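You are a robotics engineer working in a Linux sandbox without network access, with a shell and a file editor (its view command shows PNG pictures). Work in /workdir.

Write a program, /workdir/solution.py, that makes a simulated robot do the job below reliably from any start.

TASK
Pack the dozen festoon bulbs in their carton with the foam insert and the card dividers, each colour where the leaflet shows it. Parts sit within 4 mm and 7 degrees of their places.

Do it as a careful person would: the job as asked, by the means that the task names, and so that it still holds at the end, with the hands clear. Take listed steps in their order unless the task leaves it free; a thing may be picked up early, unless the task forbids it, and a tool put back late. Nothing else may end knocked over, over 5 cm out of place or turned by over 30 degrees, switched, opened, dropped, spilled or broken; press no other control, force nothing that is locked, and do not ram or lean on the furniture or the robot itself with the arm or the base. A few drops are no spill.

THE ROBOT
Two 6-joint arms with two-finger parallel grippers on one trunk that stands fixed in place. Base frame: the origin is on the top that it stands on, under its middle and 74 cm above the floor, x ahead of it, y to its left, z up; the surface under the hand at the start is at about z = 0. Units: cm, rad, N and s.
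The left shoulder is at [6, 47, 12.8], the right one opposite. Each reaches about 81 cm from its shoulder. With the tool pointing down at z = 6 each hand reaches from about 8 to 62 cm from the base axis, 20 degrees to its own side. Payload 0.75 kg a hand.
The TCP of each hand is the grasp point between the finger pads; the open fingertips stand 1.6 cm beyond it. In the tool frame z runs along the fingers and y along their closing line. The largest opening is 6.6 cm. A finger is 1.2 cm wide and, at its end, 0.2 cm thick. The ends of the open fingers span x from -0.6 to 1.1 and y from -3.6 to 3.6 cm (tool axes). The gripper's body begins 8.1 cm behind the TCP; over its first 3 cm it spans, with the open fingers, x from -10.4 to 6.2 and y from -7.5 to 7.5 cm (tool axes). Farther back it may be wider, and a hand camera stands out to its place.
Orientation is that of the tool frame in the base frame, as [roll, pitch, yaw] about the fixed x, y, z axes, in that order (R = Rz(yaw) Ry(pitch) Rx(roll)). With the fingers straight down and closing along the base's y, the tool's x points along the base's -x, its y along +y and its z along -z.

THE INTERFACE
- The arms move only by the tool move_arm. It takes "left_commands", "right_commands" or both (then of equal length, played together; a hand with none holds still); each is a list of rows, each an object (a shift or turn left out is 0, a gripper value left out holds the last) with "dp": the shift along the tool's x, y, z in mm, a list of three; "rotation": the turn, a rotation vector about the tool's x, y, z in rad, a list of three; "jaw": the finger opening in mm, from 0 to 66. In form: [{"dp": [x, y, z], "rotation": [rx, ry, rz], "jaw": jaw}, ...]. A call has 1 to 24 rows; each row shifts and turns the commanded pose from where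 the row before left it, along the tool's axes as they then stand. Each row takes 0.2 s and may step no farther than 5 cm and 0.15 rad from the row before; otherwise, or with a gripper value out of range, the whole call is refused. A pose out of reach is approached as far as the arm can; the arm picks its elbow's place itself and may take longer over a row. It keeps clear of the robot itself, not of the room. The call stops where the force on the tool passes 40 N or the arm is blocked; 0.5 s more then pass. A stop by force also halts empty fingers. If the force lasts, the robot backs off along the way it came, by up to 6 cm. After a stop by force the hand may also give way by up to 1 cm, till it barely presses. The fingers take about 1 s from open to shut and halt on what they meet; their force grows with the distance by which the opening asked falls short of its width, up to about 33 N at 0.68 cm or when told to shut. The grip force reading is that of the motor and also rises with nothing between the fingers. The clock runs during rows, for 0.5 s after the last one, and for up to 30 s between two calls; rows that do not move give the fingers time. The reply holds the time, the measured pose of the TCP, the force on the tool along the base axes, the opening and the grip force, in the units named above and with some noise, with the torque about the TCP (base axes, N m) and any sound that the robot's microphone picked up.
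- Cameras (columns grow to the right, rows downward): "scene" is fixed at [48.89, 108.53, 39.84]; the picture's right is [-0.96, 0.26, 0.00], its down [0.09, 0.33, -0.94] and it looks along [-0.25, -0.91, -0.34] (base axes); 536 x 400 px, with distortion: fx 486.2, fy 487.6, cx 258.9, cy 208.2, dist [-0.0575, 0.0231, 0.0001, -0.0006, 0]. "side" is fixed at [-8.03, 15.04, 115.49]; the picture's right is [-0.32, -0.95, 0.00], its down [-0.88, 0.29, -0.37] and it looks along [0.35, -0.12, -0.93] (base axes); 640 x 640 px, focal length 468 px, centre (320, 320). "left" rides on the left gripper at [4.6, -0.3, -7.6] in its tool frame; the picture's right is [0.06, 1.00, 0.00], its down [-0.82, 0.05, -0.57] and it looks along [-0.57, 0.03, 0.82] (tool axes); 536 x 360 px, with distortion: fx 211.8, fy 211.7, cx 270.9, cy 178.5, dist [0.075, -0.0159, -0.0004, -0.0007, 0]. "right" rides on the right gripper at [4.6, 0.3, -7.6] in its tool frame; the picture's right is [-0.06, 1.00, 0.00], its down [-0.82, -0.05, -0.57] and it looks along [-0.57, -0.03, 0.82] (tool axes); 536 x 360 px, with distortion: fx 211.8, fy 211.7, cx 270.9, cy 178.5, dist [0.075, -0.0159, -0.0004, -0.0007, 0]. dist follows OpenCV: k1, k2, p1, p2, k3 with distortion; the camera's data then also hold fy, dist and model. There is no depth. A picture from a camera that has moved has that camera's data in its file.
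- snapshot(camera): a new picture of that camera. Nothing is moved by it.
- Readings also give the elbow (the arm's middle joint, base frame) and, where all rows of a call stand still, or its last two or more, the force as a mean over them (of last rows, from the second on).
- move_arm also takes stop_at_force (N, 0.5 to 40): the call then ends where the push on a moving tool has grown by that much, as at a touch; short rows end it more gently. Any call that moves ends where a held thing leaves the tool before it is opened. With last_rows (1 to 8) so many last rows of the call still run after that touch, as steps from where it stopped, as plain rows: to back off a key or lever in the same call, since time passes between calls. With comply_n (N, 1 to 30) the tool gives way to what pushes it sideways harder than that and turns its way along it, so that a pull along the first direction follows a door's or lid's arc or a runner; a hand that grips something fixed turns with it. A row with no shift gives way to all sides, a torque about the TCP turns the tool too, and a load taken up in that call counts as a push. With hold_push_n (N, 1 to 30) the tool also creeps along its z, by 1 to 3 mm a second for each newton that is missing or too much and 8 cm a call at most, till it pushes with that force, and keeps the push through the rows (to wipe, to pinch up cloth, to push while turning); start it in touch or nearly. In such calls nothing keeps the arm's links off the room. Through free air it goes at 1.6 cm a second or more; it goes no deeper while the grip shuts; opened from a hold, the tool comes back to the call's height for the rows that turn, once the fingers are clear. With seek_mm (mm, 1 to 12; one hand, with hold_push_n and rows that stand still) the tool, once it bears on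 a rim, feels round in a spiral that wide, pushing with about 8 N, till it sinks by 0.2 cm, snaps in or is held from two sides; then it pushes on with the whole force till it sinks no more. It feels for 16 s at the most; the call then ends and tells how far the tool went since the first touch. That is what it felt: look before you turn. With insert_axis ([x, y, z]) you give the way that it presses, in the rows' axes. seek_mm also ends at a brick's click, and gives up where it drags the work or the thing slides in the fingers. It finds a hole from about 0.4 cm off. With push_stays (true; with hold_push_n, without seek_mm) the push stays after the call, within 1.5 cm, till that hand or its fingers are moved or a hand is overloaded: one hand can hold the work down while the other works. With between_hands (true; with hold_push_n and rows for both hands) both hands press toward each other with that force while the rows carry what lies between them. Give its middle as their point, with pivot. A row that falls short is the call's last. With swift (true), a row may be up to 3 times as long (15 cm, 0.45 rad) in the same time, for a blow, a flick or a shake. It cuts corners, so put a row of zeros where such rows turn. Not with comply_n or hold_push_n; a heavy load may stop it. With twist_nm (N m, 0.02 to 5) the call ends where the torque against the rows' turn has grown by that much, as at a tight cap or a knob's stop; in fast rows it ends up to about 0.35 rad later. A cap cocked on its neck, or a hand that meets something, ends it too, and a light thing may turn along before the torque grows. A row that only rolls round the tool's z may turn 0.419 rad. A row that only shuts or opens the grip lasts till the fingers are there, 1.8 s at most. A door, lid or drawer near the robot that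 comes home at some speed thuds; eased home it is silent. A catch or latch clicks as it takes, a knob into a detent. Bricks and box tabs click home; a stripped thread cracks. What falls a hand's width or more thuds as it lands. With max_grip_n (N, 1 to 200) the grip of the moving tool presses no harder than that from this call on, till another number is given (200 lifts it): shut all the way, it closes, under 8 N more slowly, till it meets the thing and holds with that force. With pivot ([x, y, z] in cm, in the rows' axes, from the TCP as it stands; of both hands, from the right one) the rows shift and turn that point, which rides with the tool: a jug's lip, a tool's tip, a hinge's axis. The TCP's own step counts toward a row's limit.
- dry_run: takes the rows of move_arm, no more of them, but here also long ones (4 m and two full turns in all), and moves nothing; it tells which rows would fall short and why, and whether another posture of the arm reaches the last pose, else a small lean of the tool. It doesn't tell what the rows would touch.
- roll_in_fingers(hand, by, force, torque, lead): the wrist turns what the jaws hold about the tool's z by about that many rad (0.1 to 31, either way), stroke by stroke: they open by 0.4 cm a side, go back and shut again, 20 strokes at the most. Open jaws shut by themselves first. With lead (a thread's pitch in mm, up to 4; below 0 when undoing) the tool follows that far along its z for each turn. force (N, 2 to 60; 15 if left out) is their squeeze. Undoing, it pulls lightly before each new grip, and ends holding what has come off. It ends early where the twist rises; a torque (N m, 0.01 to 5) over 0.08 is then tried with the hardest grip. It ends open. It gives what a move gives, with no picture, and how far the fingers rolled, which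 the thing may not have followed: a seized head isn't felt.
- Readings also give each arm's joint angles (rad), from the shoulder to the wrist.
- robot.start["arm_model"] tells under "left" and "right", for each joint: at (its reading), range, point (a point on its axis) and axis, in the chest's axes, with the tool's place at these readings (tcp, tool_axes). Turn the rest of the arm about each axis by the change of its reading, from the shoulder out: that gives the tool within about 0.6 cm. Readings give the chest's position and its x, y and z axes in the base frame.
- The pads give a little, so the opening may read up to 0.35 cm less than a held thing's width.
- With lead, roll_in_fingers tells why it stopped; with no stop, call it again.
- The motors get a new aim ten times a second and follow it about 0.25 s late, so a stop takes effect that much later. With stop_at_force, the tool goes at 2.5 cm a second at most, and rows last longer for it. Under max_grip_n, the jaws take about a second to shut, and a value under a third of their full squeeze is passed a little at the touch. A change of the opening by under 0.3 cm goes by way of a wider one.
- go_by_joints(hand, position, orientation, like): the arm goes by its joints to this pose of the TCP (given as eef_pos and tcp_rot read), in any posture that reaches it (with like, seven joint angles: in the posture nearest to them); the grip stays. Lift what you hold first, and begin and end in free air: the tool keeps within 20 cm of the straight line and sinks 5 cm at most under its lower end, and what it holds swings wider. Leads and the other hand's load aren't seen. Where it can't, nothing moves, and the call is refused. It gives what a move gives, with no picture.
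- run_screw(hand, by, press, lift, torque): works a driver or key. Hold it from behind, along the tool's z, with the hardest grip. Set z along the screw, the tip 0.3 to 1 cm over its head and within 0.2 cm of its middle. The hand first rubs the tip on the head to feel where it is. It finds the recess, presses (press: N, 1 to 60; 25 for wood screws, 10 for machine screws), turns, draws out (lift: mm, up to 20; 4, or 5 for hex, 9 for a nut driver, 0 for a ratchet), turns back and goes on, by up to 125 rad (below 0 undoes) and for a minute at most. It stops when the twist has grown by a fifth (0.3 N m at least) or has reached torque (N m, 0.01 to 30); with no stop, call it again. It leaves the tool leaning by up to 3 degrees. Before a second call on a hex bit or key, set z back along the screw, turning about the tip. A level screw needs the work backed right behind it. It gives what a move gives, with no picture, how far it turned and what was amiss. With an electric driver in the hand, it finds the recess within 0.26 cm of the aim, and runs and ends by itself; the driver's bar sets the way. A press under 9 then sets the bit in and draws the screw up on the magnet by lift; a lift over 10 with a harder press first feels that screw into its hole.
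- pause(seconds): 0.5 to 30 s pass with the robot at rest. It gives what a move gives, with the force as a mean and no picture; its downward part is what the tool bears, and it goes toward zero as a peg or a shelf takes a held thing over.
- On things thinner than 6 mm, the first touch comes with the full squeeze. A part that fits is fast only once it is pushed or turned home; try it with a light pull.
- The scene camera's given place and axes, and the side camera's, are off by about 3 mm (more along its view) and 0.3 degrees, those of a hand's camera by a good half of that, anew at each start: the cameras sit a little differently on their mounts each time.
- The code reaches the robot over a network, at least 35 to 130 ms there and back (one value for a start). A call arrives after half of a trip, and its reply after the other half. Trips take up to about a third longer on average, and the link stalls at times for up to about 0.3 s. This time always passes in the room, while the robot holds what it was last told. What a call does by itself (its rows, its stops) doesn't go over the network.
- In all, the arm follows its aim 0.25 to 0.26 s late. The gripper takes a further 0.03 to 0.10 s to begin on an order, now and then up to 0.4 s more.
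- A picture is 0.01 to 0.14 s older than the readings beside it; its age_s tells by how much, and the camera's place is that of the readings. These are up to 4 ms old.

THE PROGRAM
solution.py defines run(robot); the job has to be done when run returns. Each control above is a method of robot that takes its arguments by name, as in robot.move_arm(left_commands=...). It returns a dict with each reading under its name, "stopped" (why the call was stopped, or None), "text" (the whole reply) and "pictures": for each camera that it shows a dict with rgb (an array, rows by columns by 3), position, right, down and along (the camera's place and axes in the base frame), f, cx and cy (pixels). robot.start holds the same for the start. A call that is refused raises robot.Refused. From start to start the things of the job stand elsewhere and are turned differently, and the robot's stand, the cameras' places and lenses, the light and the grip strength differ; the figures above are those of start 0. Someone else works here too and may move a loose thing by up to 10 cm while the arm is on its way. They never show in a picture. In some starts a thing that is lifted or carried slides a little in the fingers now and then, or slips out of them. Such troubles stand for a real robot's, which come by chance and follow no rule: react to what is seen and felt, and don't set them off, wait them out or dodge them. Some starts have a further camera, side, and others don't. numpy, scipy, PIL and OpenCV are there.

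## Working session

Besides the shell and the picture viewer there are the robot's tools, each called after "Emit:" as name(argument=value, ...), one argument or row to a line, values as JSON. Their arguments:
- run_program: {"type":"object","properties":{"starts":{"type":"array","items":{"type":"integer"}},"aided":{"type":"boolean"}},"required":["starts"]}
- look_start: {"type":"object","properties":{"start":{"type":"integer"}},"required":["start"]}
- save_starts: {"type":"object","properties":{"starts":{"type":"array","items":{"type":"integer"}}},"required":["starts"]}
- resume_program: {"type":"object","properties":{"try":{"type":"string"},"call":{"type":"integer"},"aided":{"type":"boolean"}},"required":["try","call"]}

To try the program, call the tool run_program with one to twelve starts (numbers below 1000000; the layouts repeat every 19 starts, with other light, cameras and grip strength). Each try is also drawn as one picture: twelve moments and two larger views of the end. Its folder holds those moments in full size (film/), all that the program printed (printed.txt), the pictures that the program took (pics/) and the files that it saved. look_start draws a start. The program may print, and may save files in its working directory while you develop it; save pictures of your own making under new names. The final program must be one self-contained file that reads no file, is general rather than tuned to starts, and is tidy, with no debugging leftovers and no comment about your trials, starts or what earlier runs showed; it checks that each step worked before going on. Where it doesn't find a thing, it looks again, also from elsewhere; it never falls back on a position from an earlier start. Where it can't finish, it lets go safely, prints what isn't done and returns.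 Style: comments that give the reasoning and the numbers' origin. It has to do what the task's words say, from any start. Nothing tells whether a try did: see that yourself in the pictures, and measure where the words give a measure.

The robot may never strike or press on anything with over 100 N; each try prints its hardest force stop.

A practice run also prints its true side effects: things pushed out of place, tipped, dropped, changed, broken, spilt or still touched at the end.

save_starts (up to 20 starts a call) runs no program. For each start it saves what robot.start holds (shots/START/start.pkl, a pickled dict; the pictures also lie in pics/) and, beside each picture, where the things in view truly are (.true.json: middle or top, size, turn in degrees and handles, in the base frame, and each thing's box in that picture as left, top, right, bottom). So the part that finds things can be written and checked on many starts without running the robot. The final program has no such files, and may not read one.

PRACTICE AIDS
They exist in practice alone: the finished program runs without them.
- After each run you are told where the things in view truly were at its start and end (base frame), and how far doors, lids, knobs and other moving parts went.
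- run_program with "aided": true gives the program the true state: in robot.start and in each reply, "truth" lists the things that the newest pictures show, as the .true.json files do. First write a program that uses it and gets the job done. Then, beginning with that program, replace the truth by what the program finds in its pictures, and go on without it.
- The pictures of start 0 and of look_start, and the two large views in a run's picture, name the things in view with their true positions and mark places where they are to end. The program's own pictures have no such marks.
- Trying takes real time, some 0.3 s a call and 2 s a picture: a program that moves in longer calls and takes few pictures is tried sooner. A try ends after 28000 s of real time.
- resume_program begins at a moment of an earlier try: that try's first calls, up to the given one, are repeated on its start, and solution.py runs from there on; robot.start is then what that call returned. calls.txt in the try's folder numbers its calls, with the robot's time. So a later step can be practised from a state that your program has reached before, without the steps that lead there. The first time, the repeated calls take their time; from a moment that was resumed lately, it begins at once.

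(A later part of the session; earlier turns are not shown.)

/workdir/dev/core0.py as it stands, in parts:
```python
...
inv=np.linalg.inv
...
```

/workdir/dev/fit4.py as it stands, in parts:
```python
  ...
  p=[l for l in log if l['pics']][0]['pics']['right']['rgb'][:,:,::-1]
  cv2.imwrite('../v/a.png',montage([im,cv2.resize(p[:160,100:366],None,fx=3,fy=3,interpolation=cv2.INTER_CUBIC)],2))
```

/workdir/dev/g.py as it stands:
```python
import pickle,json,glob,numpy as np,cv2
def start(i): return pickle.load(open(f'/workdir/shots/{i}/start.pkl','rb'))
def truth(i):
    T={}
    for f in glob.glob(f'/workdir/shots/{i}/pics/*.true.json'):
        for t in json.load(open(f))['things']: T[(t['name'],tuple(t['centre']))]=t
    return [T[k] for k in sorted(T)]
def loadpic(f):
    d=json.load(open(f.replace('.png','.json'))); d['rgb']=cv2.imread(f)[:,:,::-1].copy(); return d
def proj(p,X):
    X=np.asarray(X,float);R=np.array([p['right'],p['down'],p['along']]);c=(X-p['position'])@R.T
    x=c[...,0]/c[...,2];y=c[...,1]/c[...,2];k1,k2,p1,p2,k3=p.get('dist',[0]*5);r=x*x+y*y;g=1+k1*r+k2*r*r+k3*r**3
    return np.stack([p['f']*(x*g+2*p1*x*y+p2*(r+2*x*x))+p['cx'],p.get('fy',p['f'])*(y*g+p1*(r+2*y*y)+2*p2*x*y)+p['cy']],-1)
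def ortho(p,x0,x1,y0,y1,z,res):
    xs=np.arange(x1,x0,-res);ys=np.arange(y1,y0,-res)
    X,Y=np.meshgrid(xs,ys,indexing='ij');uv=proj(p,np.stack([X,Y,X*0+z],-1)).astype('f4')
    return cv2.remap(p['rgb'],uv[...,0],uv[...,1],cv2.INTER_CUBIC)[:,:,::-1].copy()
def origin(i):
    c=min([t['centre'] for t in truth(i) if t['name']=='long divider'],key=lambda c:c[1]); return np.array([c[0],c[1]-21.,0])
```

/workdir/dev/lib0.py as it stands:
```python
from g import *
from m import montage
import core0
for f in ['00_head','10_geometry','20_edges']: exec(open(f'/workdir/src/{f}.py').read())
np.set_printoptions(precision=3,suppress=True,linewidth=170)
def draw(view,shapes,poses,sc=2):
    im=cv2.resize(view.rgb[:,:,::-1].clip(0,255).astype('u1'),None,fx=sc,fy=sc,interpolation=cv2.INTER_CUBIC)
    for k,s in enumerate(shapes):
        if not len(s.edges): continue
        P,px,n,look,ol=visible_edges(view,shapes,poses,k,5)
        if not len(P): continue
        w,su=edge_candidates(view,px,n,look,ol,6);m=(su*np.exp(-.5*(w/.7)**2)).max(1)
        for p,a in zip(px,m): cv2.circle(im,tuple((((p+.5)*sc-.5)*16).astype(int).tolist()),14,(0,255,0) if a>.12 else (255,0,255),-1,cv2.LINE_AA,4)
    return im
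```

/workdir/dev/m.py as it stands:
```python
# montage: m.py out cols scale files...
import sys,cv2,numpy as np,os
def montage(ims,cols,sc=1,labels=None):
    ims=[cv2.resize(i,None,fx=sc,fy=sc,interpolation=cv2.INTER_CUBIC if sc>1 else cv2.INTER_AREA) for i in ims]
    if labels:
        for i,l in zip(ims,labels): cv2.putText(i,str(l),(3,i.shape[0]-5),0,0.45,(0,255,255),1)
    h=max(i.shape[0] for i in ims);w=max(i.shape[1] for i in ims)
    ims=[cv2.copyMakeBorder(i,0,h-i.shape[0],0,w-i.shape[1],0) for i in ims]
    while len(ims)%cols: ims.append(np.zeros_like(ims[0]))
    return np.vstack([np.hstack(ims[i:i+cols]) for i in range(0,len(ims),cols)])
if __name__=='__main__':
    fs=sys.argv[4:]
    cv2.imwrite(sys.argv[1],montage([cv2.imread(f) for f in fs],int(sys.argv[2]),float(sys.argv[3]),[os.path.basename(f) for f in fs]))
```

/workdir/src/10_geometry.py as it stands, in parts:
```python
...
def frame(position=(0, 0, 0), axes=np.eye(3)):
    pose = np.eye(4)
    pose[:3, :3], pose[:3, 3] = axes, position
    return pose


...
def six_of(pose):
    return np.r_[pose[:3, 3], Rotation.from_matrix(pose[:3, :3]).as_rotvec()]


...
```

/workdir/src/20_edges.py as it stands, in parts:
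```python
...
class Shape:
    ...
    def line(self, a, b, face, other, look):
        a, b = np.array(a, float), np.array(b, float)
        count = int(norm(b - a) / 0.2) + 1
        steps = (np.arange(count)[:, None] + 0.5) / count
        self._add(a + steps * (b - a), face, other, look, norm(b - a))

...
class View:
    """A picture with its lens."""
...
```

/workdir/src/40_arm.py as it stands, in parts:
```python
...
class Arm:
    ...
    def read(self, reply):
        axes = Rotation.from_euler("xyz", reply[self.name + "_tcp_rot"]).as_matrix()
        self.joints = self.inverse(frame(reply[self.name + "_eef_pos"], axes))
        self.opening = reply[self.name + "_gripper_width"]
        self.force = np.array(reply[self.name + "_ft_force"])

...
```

View /workdir/start0/pics/000_side.png

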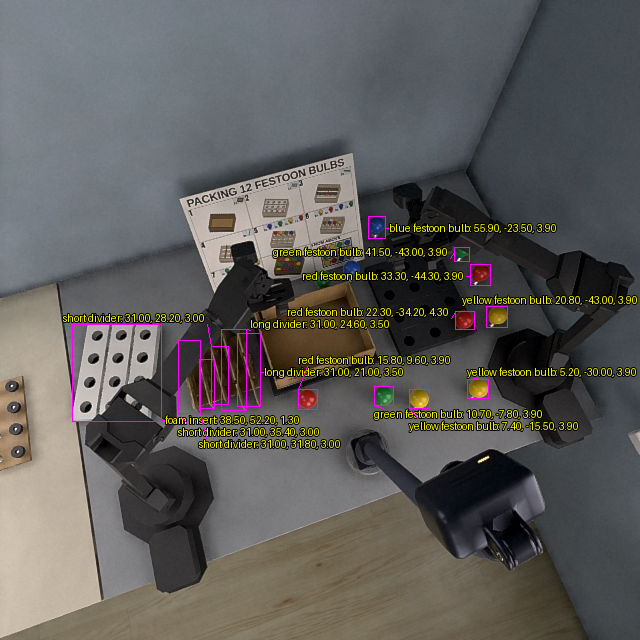

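View /workdir/start0/pics/000_scene.png

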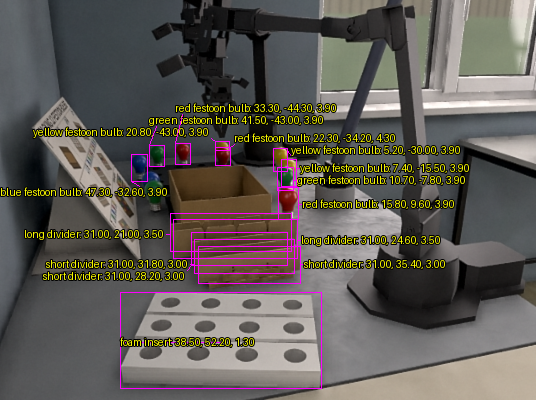

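```bash
cd /workdir; ls runs/005_start1/pics | grep png | wc -l; ls runs/007_start13/pics | grep png; python3 dev/m.py v/a.png 4 0.7 $(ls runs/007_start13/pics/*.png | head -20)
```

```text
80
000_left.png
000_right.png
000_scene.png
000_side.png
002_right.png
004_right.png
012_left.png
013_right.png
017_left.png
018_right.png
023_left.png
024_right.png
029_left.png
030_right.png
034_left.png
035_right.png
039_right.png
040_left.png
043_right.png
044_left.png
048_right.png
```

View /workdir/v/a.png

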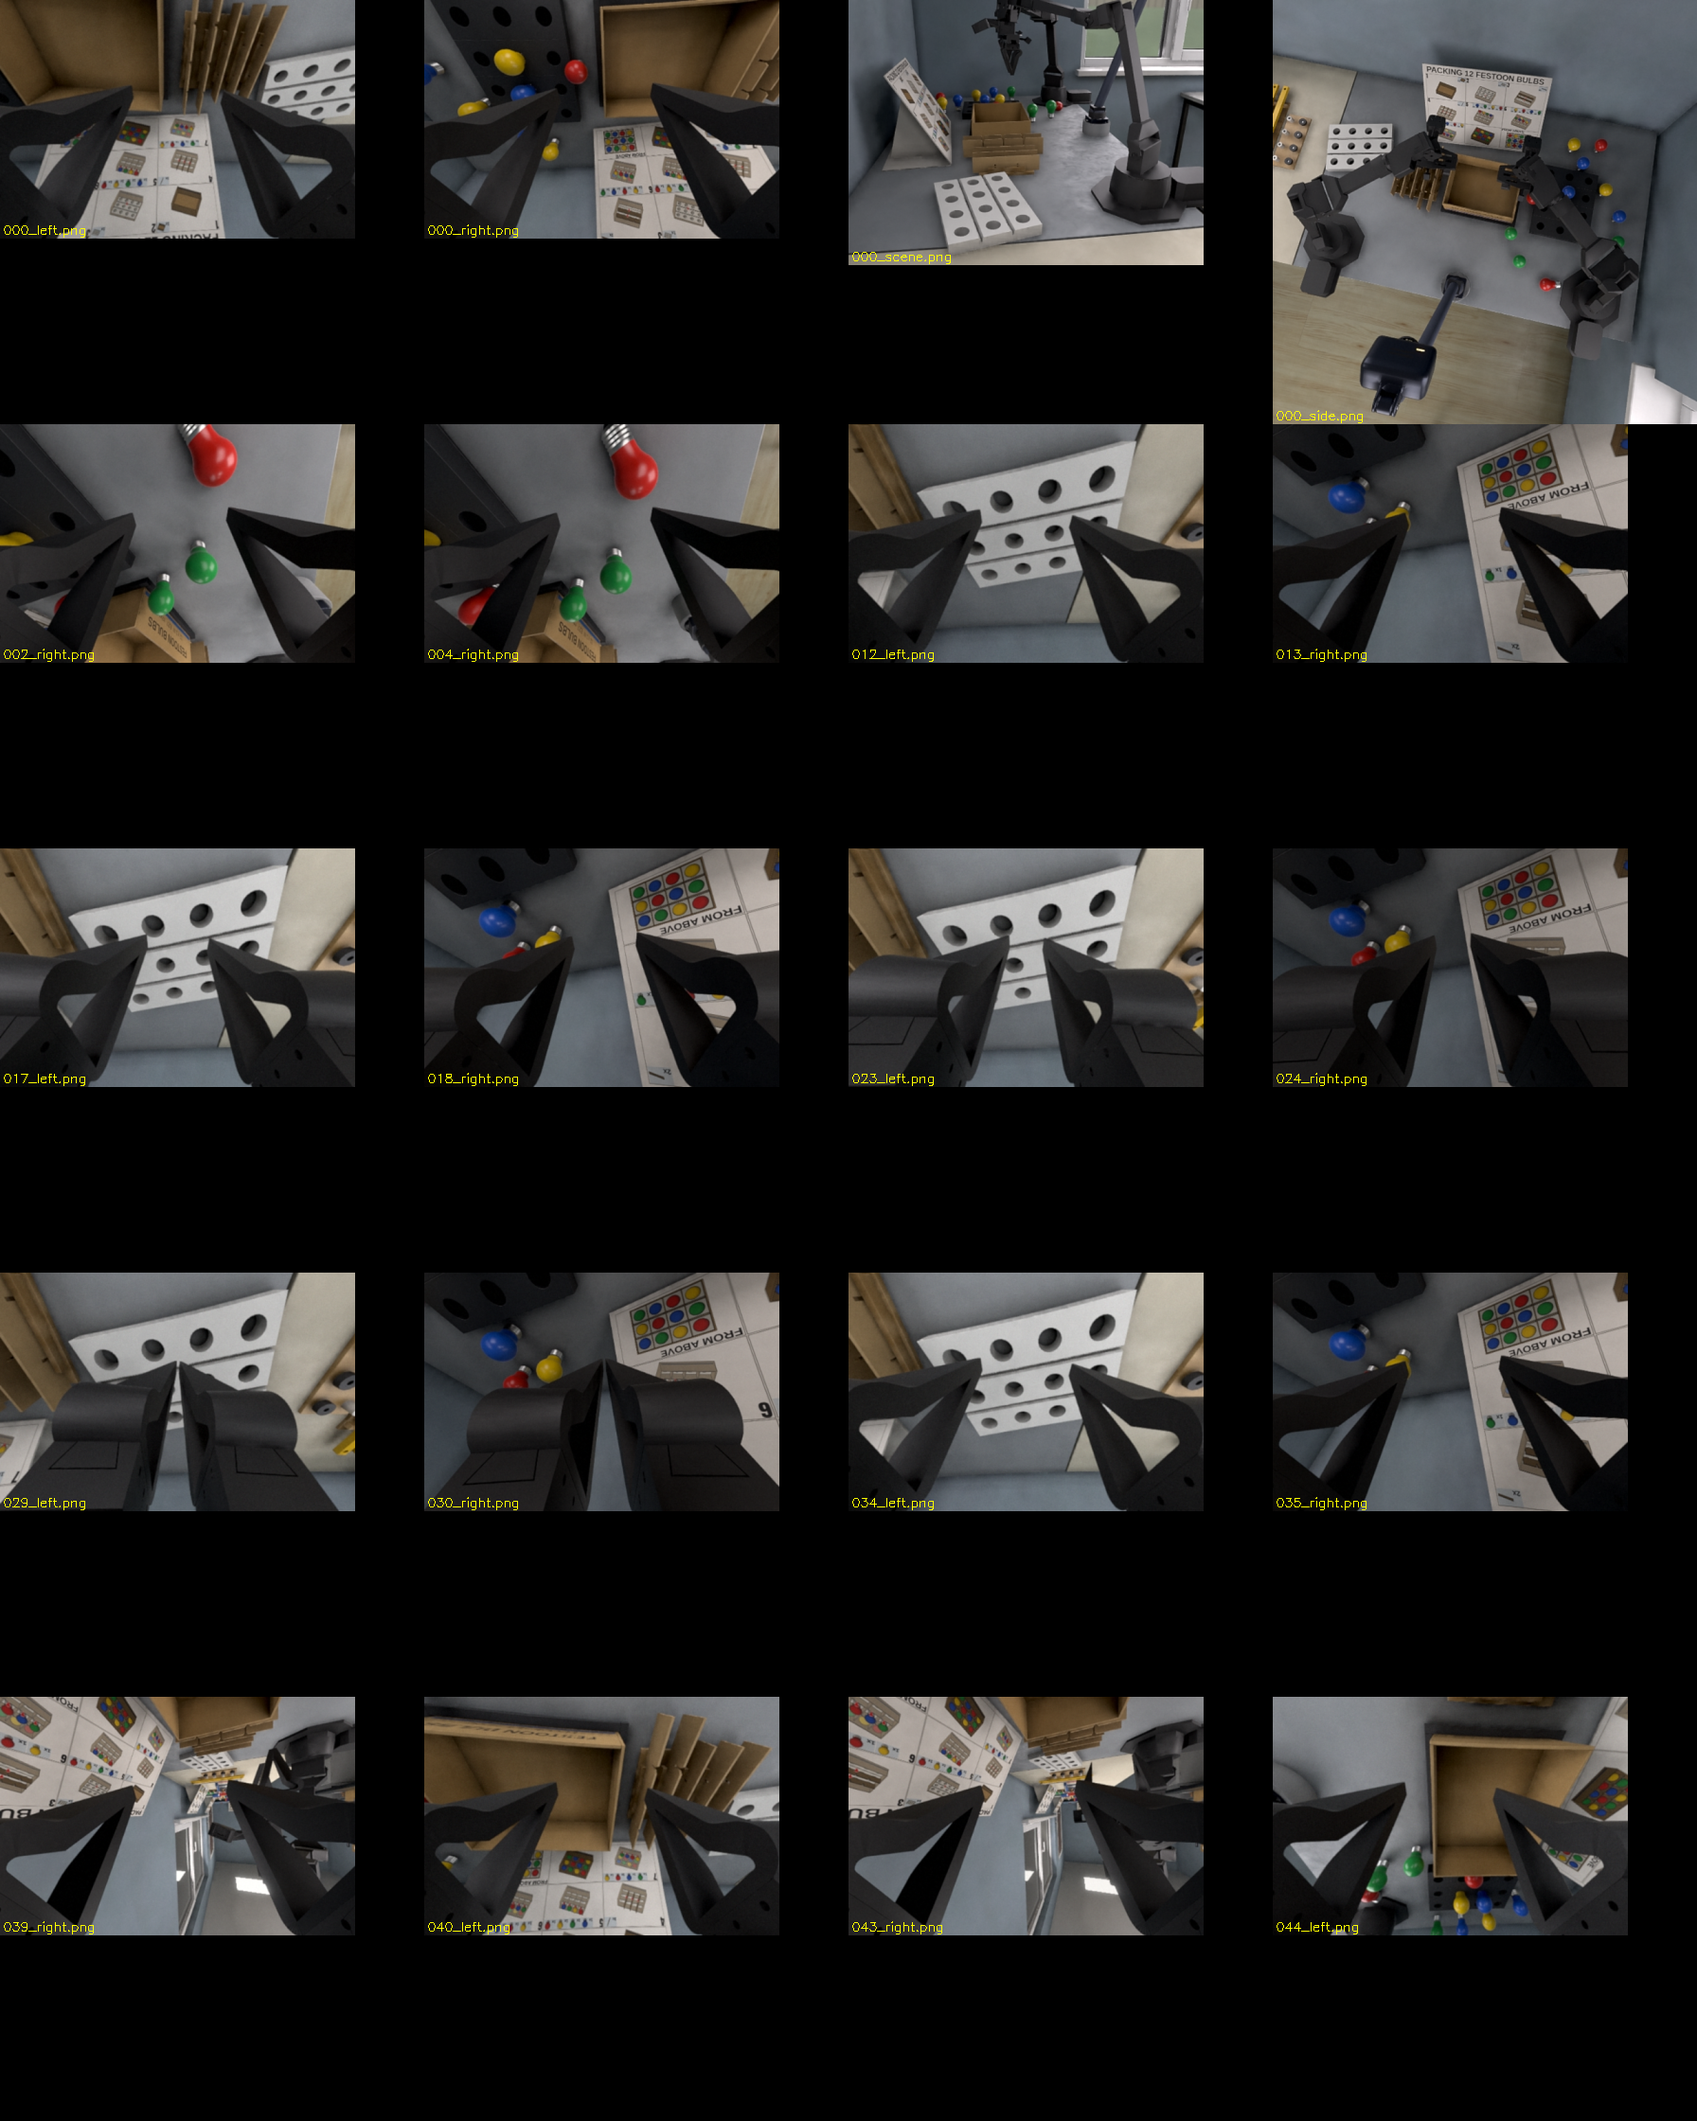

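```bash
cd /workdir/dev; cat > t0.py <<'E'
from lib0 import *
for f in ['30_parts','40_arm']: exec(open(f'/workdir/src/{f}.py').read())
def rd(r,h): return frame(r[h+'_eef_pos'],Rotation.from_euler('xyz',r[h+'_tcp_rot']).as_matrix())
for h in('left','right'):
    M=np.array([six_of(inv(rd(start(i),h))@View(start(i)['pictures'][h]).told) for i in range(20)])
    print(h,M.mean(0),M.std(0))
    L=pickle.load(open('../runs/005_start1/log.pkl','rb'))
    M=np.array([six_of(inv(rd(l['r'],h))@View(l['pics'][h]).told) for l in L if h in l['pics']])
    print(h,M.mean(0),M.std(0))
print({k:v for k,v in start(0)['pictures']['left'].items() if k!='rgb'})
print({k:v for k,v in L[5]['r'].items()})
print(truth(0)[0],truth(0)[3])
E
OMP_NUM_THREADS=1 python3 t0.py
```

```text
left [ 4.652 -0.28  -7.704 -0.49  -0.461  1.46 ] [0.042 0.032 0.017 0.001 0.001 0.001]
left [ 4.622 -0.308 -7.675 -0.489 -0.462  1.459] [0.048 0.025 0.023 0.001 0.001 0.001]
right [ 4.639  0.294 -7.73  -0.469 -0.498  1.574] [0.076 0.093 0.029 0.001 0.001 0.001]
right [ 4.613  0.343 -7.702 -0.468 -0.497  1.574] [0.065 0.035 0.025 0.001 0.001 0.001]
{'position': array([27.57, 14.39, 30.98]), 'right': array([-0.057,  0.998,  0.01 ]), 'down': array([0.821, 0.041, 0.569]), 'along': array([ 0.568,  0.041, -0.822]), 'f': 211.8, 'cx': 270.9, 'cy': 178.5, 'fy': 211.7, 'dist': array([ 0.075, -0.016, -0.   , -0.001,  0.   ]), 'model': 'radial', 'age_s': 0.035}
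{'stopped': None, 'text': "clock: 7.6\nleft_eef_pos: [31.29, 40.98, 23.82]\nleft_tcp_rot: [3.091, 0.258, -2.246]\nleft_ft_force: [1.0, 1.1, 0.4]\nleft_ft_torque: [0.13, 0.15, 0.07]\nleft_gripper_width: 6.6\nleft_gripper_force: 0.2\nleft_joint angles: [0.433, -0.351, 0.0, 1.92, -0.262, 1.562, 1.335]\nleft_elbow: [1.69, 49.01, 42.99]\nright_eef_pos: [36.12, -29.86, 19.94]\nright_tcp_rot: [3.127, -0.084, -2.732]\nright_ft_force: [2.2, 1.6, -1.3]\nright_ft_torque: [0.08, -0.09, -0.02]\nright_gripper_width: 6.6\nright_gripper_force: 0.0\nright_joint angles: [0.504, 0.016, 0.0, 1.649, 0.023, 1.559, 0.093]\nright_elbow: [11.59, -43.89, 42.7]\nleft joints allow a turn about the tool's z of: [4.363, -1.571]\nright joints allow a turn about the tool's z of: [2.967, -3.142]\nchest position: [-0.01, 0.01, 12.78]\nchest axes: [[1.0, 0.0, 0.0], [0.0, 1.0, 0.0], [0.0, 0.0, 1.0]]", 'clock': 7.6, 'left_eef_pos': [31.29, 40.98, 23.82], 'left_tcp_rot': [3.091, 0.258, -2.246], 'left_ft_force': [1.0, 1.1, 0.4], 'left_ft_torque': [0.13, 0.15, 0.07], 'left_gripper_width': 6.6, 'left_gripper_force': 0.2, 'left_joint angles': [0.433, -0.351, 0.0, 1.92, -0.262, 1.562, 1.335], 'left_elbow': [1.69, 49.01, 42.99], 'right_eef_pos': [36.12, -29.86, 19.94], 'right_tcp_rot': [3.127, -0.084, -2.732], 'right_ft_force': [2.2, 1.6, -1.3], 'right_ft_torque': [0.08, -0.09, -0.02], 'right_gripper_width': 6.6, 'right_gripper_force': 0.0, 'right_joint angles': [0.504, 0.016, 0.0, 1.649, 0.023, 1.559, 0.093], 'right_elbow': [11.59, -43.89, 42.7], "left joints allow a turn about the tool's z of": [4.363, -1.571], "right joints allow a turn about the tool's z of": [2.967, -3.142], 'chest position': [-0.01, 0.01, 12.78], 'chest axes': [[1.0, 0.0, 0.0], [0.0, 1.0, 0.0], [0.0, 0.0, 1.0]]}
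{'name': 'blue festoon bulb', 'centre': [47.3, -32.6, 3.9], 'size': [4.5, 4.5, 7.8], 'yaw': 39.0, 'tilt': 0, 'foot_top_z': [0.0, 7.8]} {'name': 'green festoon bulb', 'centre': [10.7, -7.8, 3.9], 'size': [4.5, 4.5, 7.8], 'yaw': 179.0, 'tilt': 0, 'foot_top_z': [0.0, 7.8]}
```

```bash
cd /workdir/dev; cat > t1.py <<'E'
from lib0 import *
# hue/saturation histogram over all hand + fixed pictures
H=np.zeros((100,180))
for i in range(38):
    for c in('left','right'):
        im=start(i)['pictures'][c]['rgb'];h=cv2.cvtColor(cv2.GaussianBlur(im.astype('f4'),(0,0),.6)+4,cv2.COLOR_RGB2HSV)
        m=h[...,2]>25
        H+=np.histogram2d(h[...,1][m],(h[...,0][m]+40)%360,bins=(100,180),range=((0,1),(0,360)))[0]
im=cv2.applyColorMap((np.log1p(H)/np.log(2e4)*255).clip(0,255).astype('u1'),cv2.COLORMAP_JET)
im=cv2.resize(im,None,fx=6,fy=6,interpolation=0)
for a in range(0,360,20): cv2.line(im,(a*3,0),(a*3,600),(255,255,255),1);cv2.putText(im,str(a-40),(a*3+2,595),0,.4,(255,255,255))
for s in range(10): cv2.line(im,(0,s*60),(1080,s*60),(255,255,255),1);cv2.putText(im,str(s/10),(2,s*60+12),0,.4,(255,255,255))
cv2.imwrite('../v/a.png',im)
E
OMP_NUM_THREADS=1 python3 t1.py
```

```text
(no output)
```

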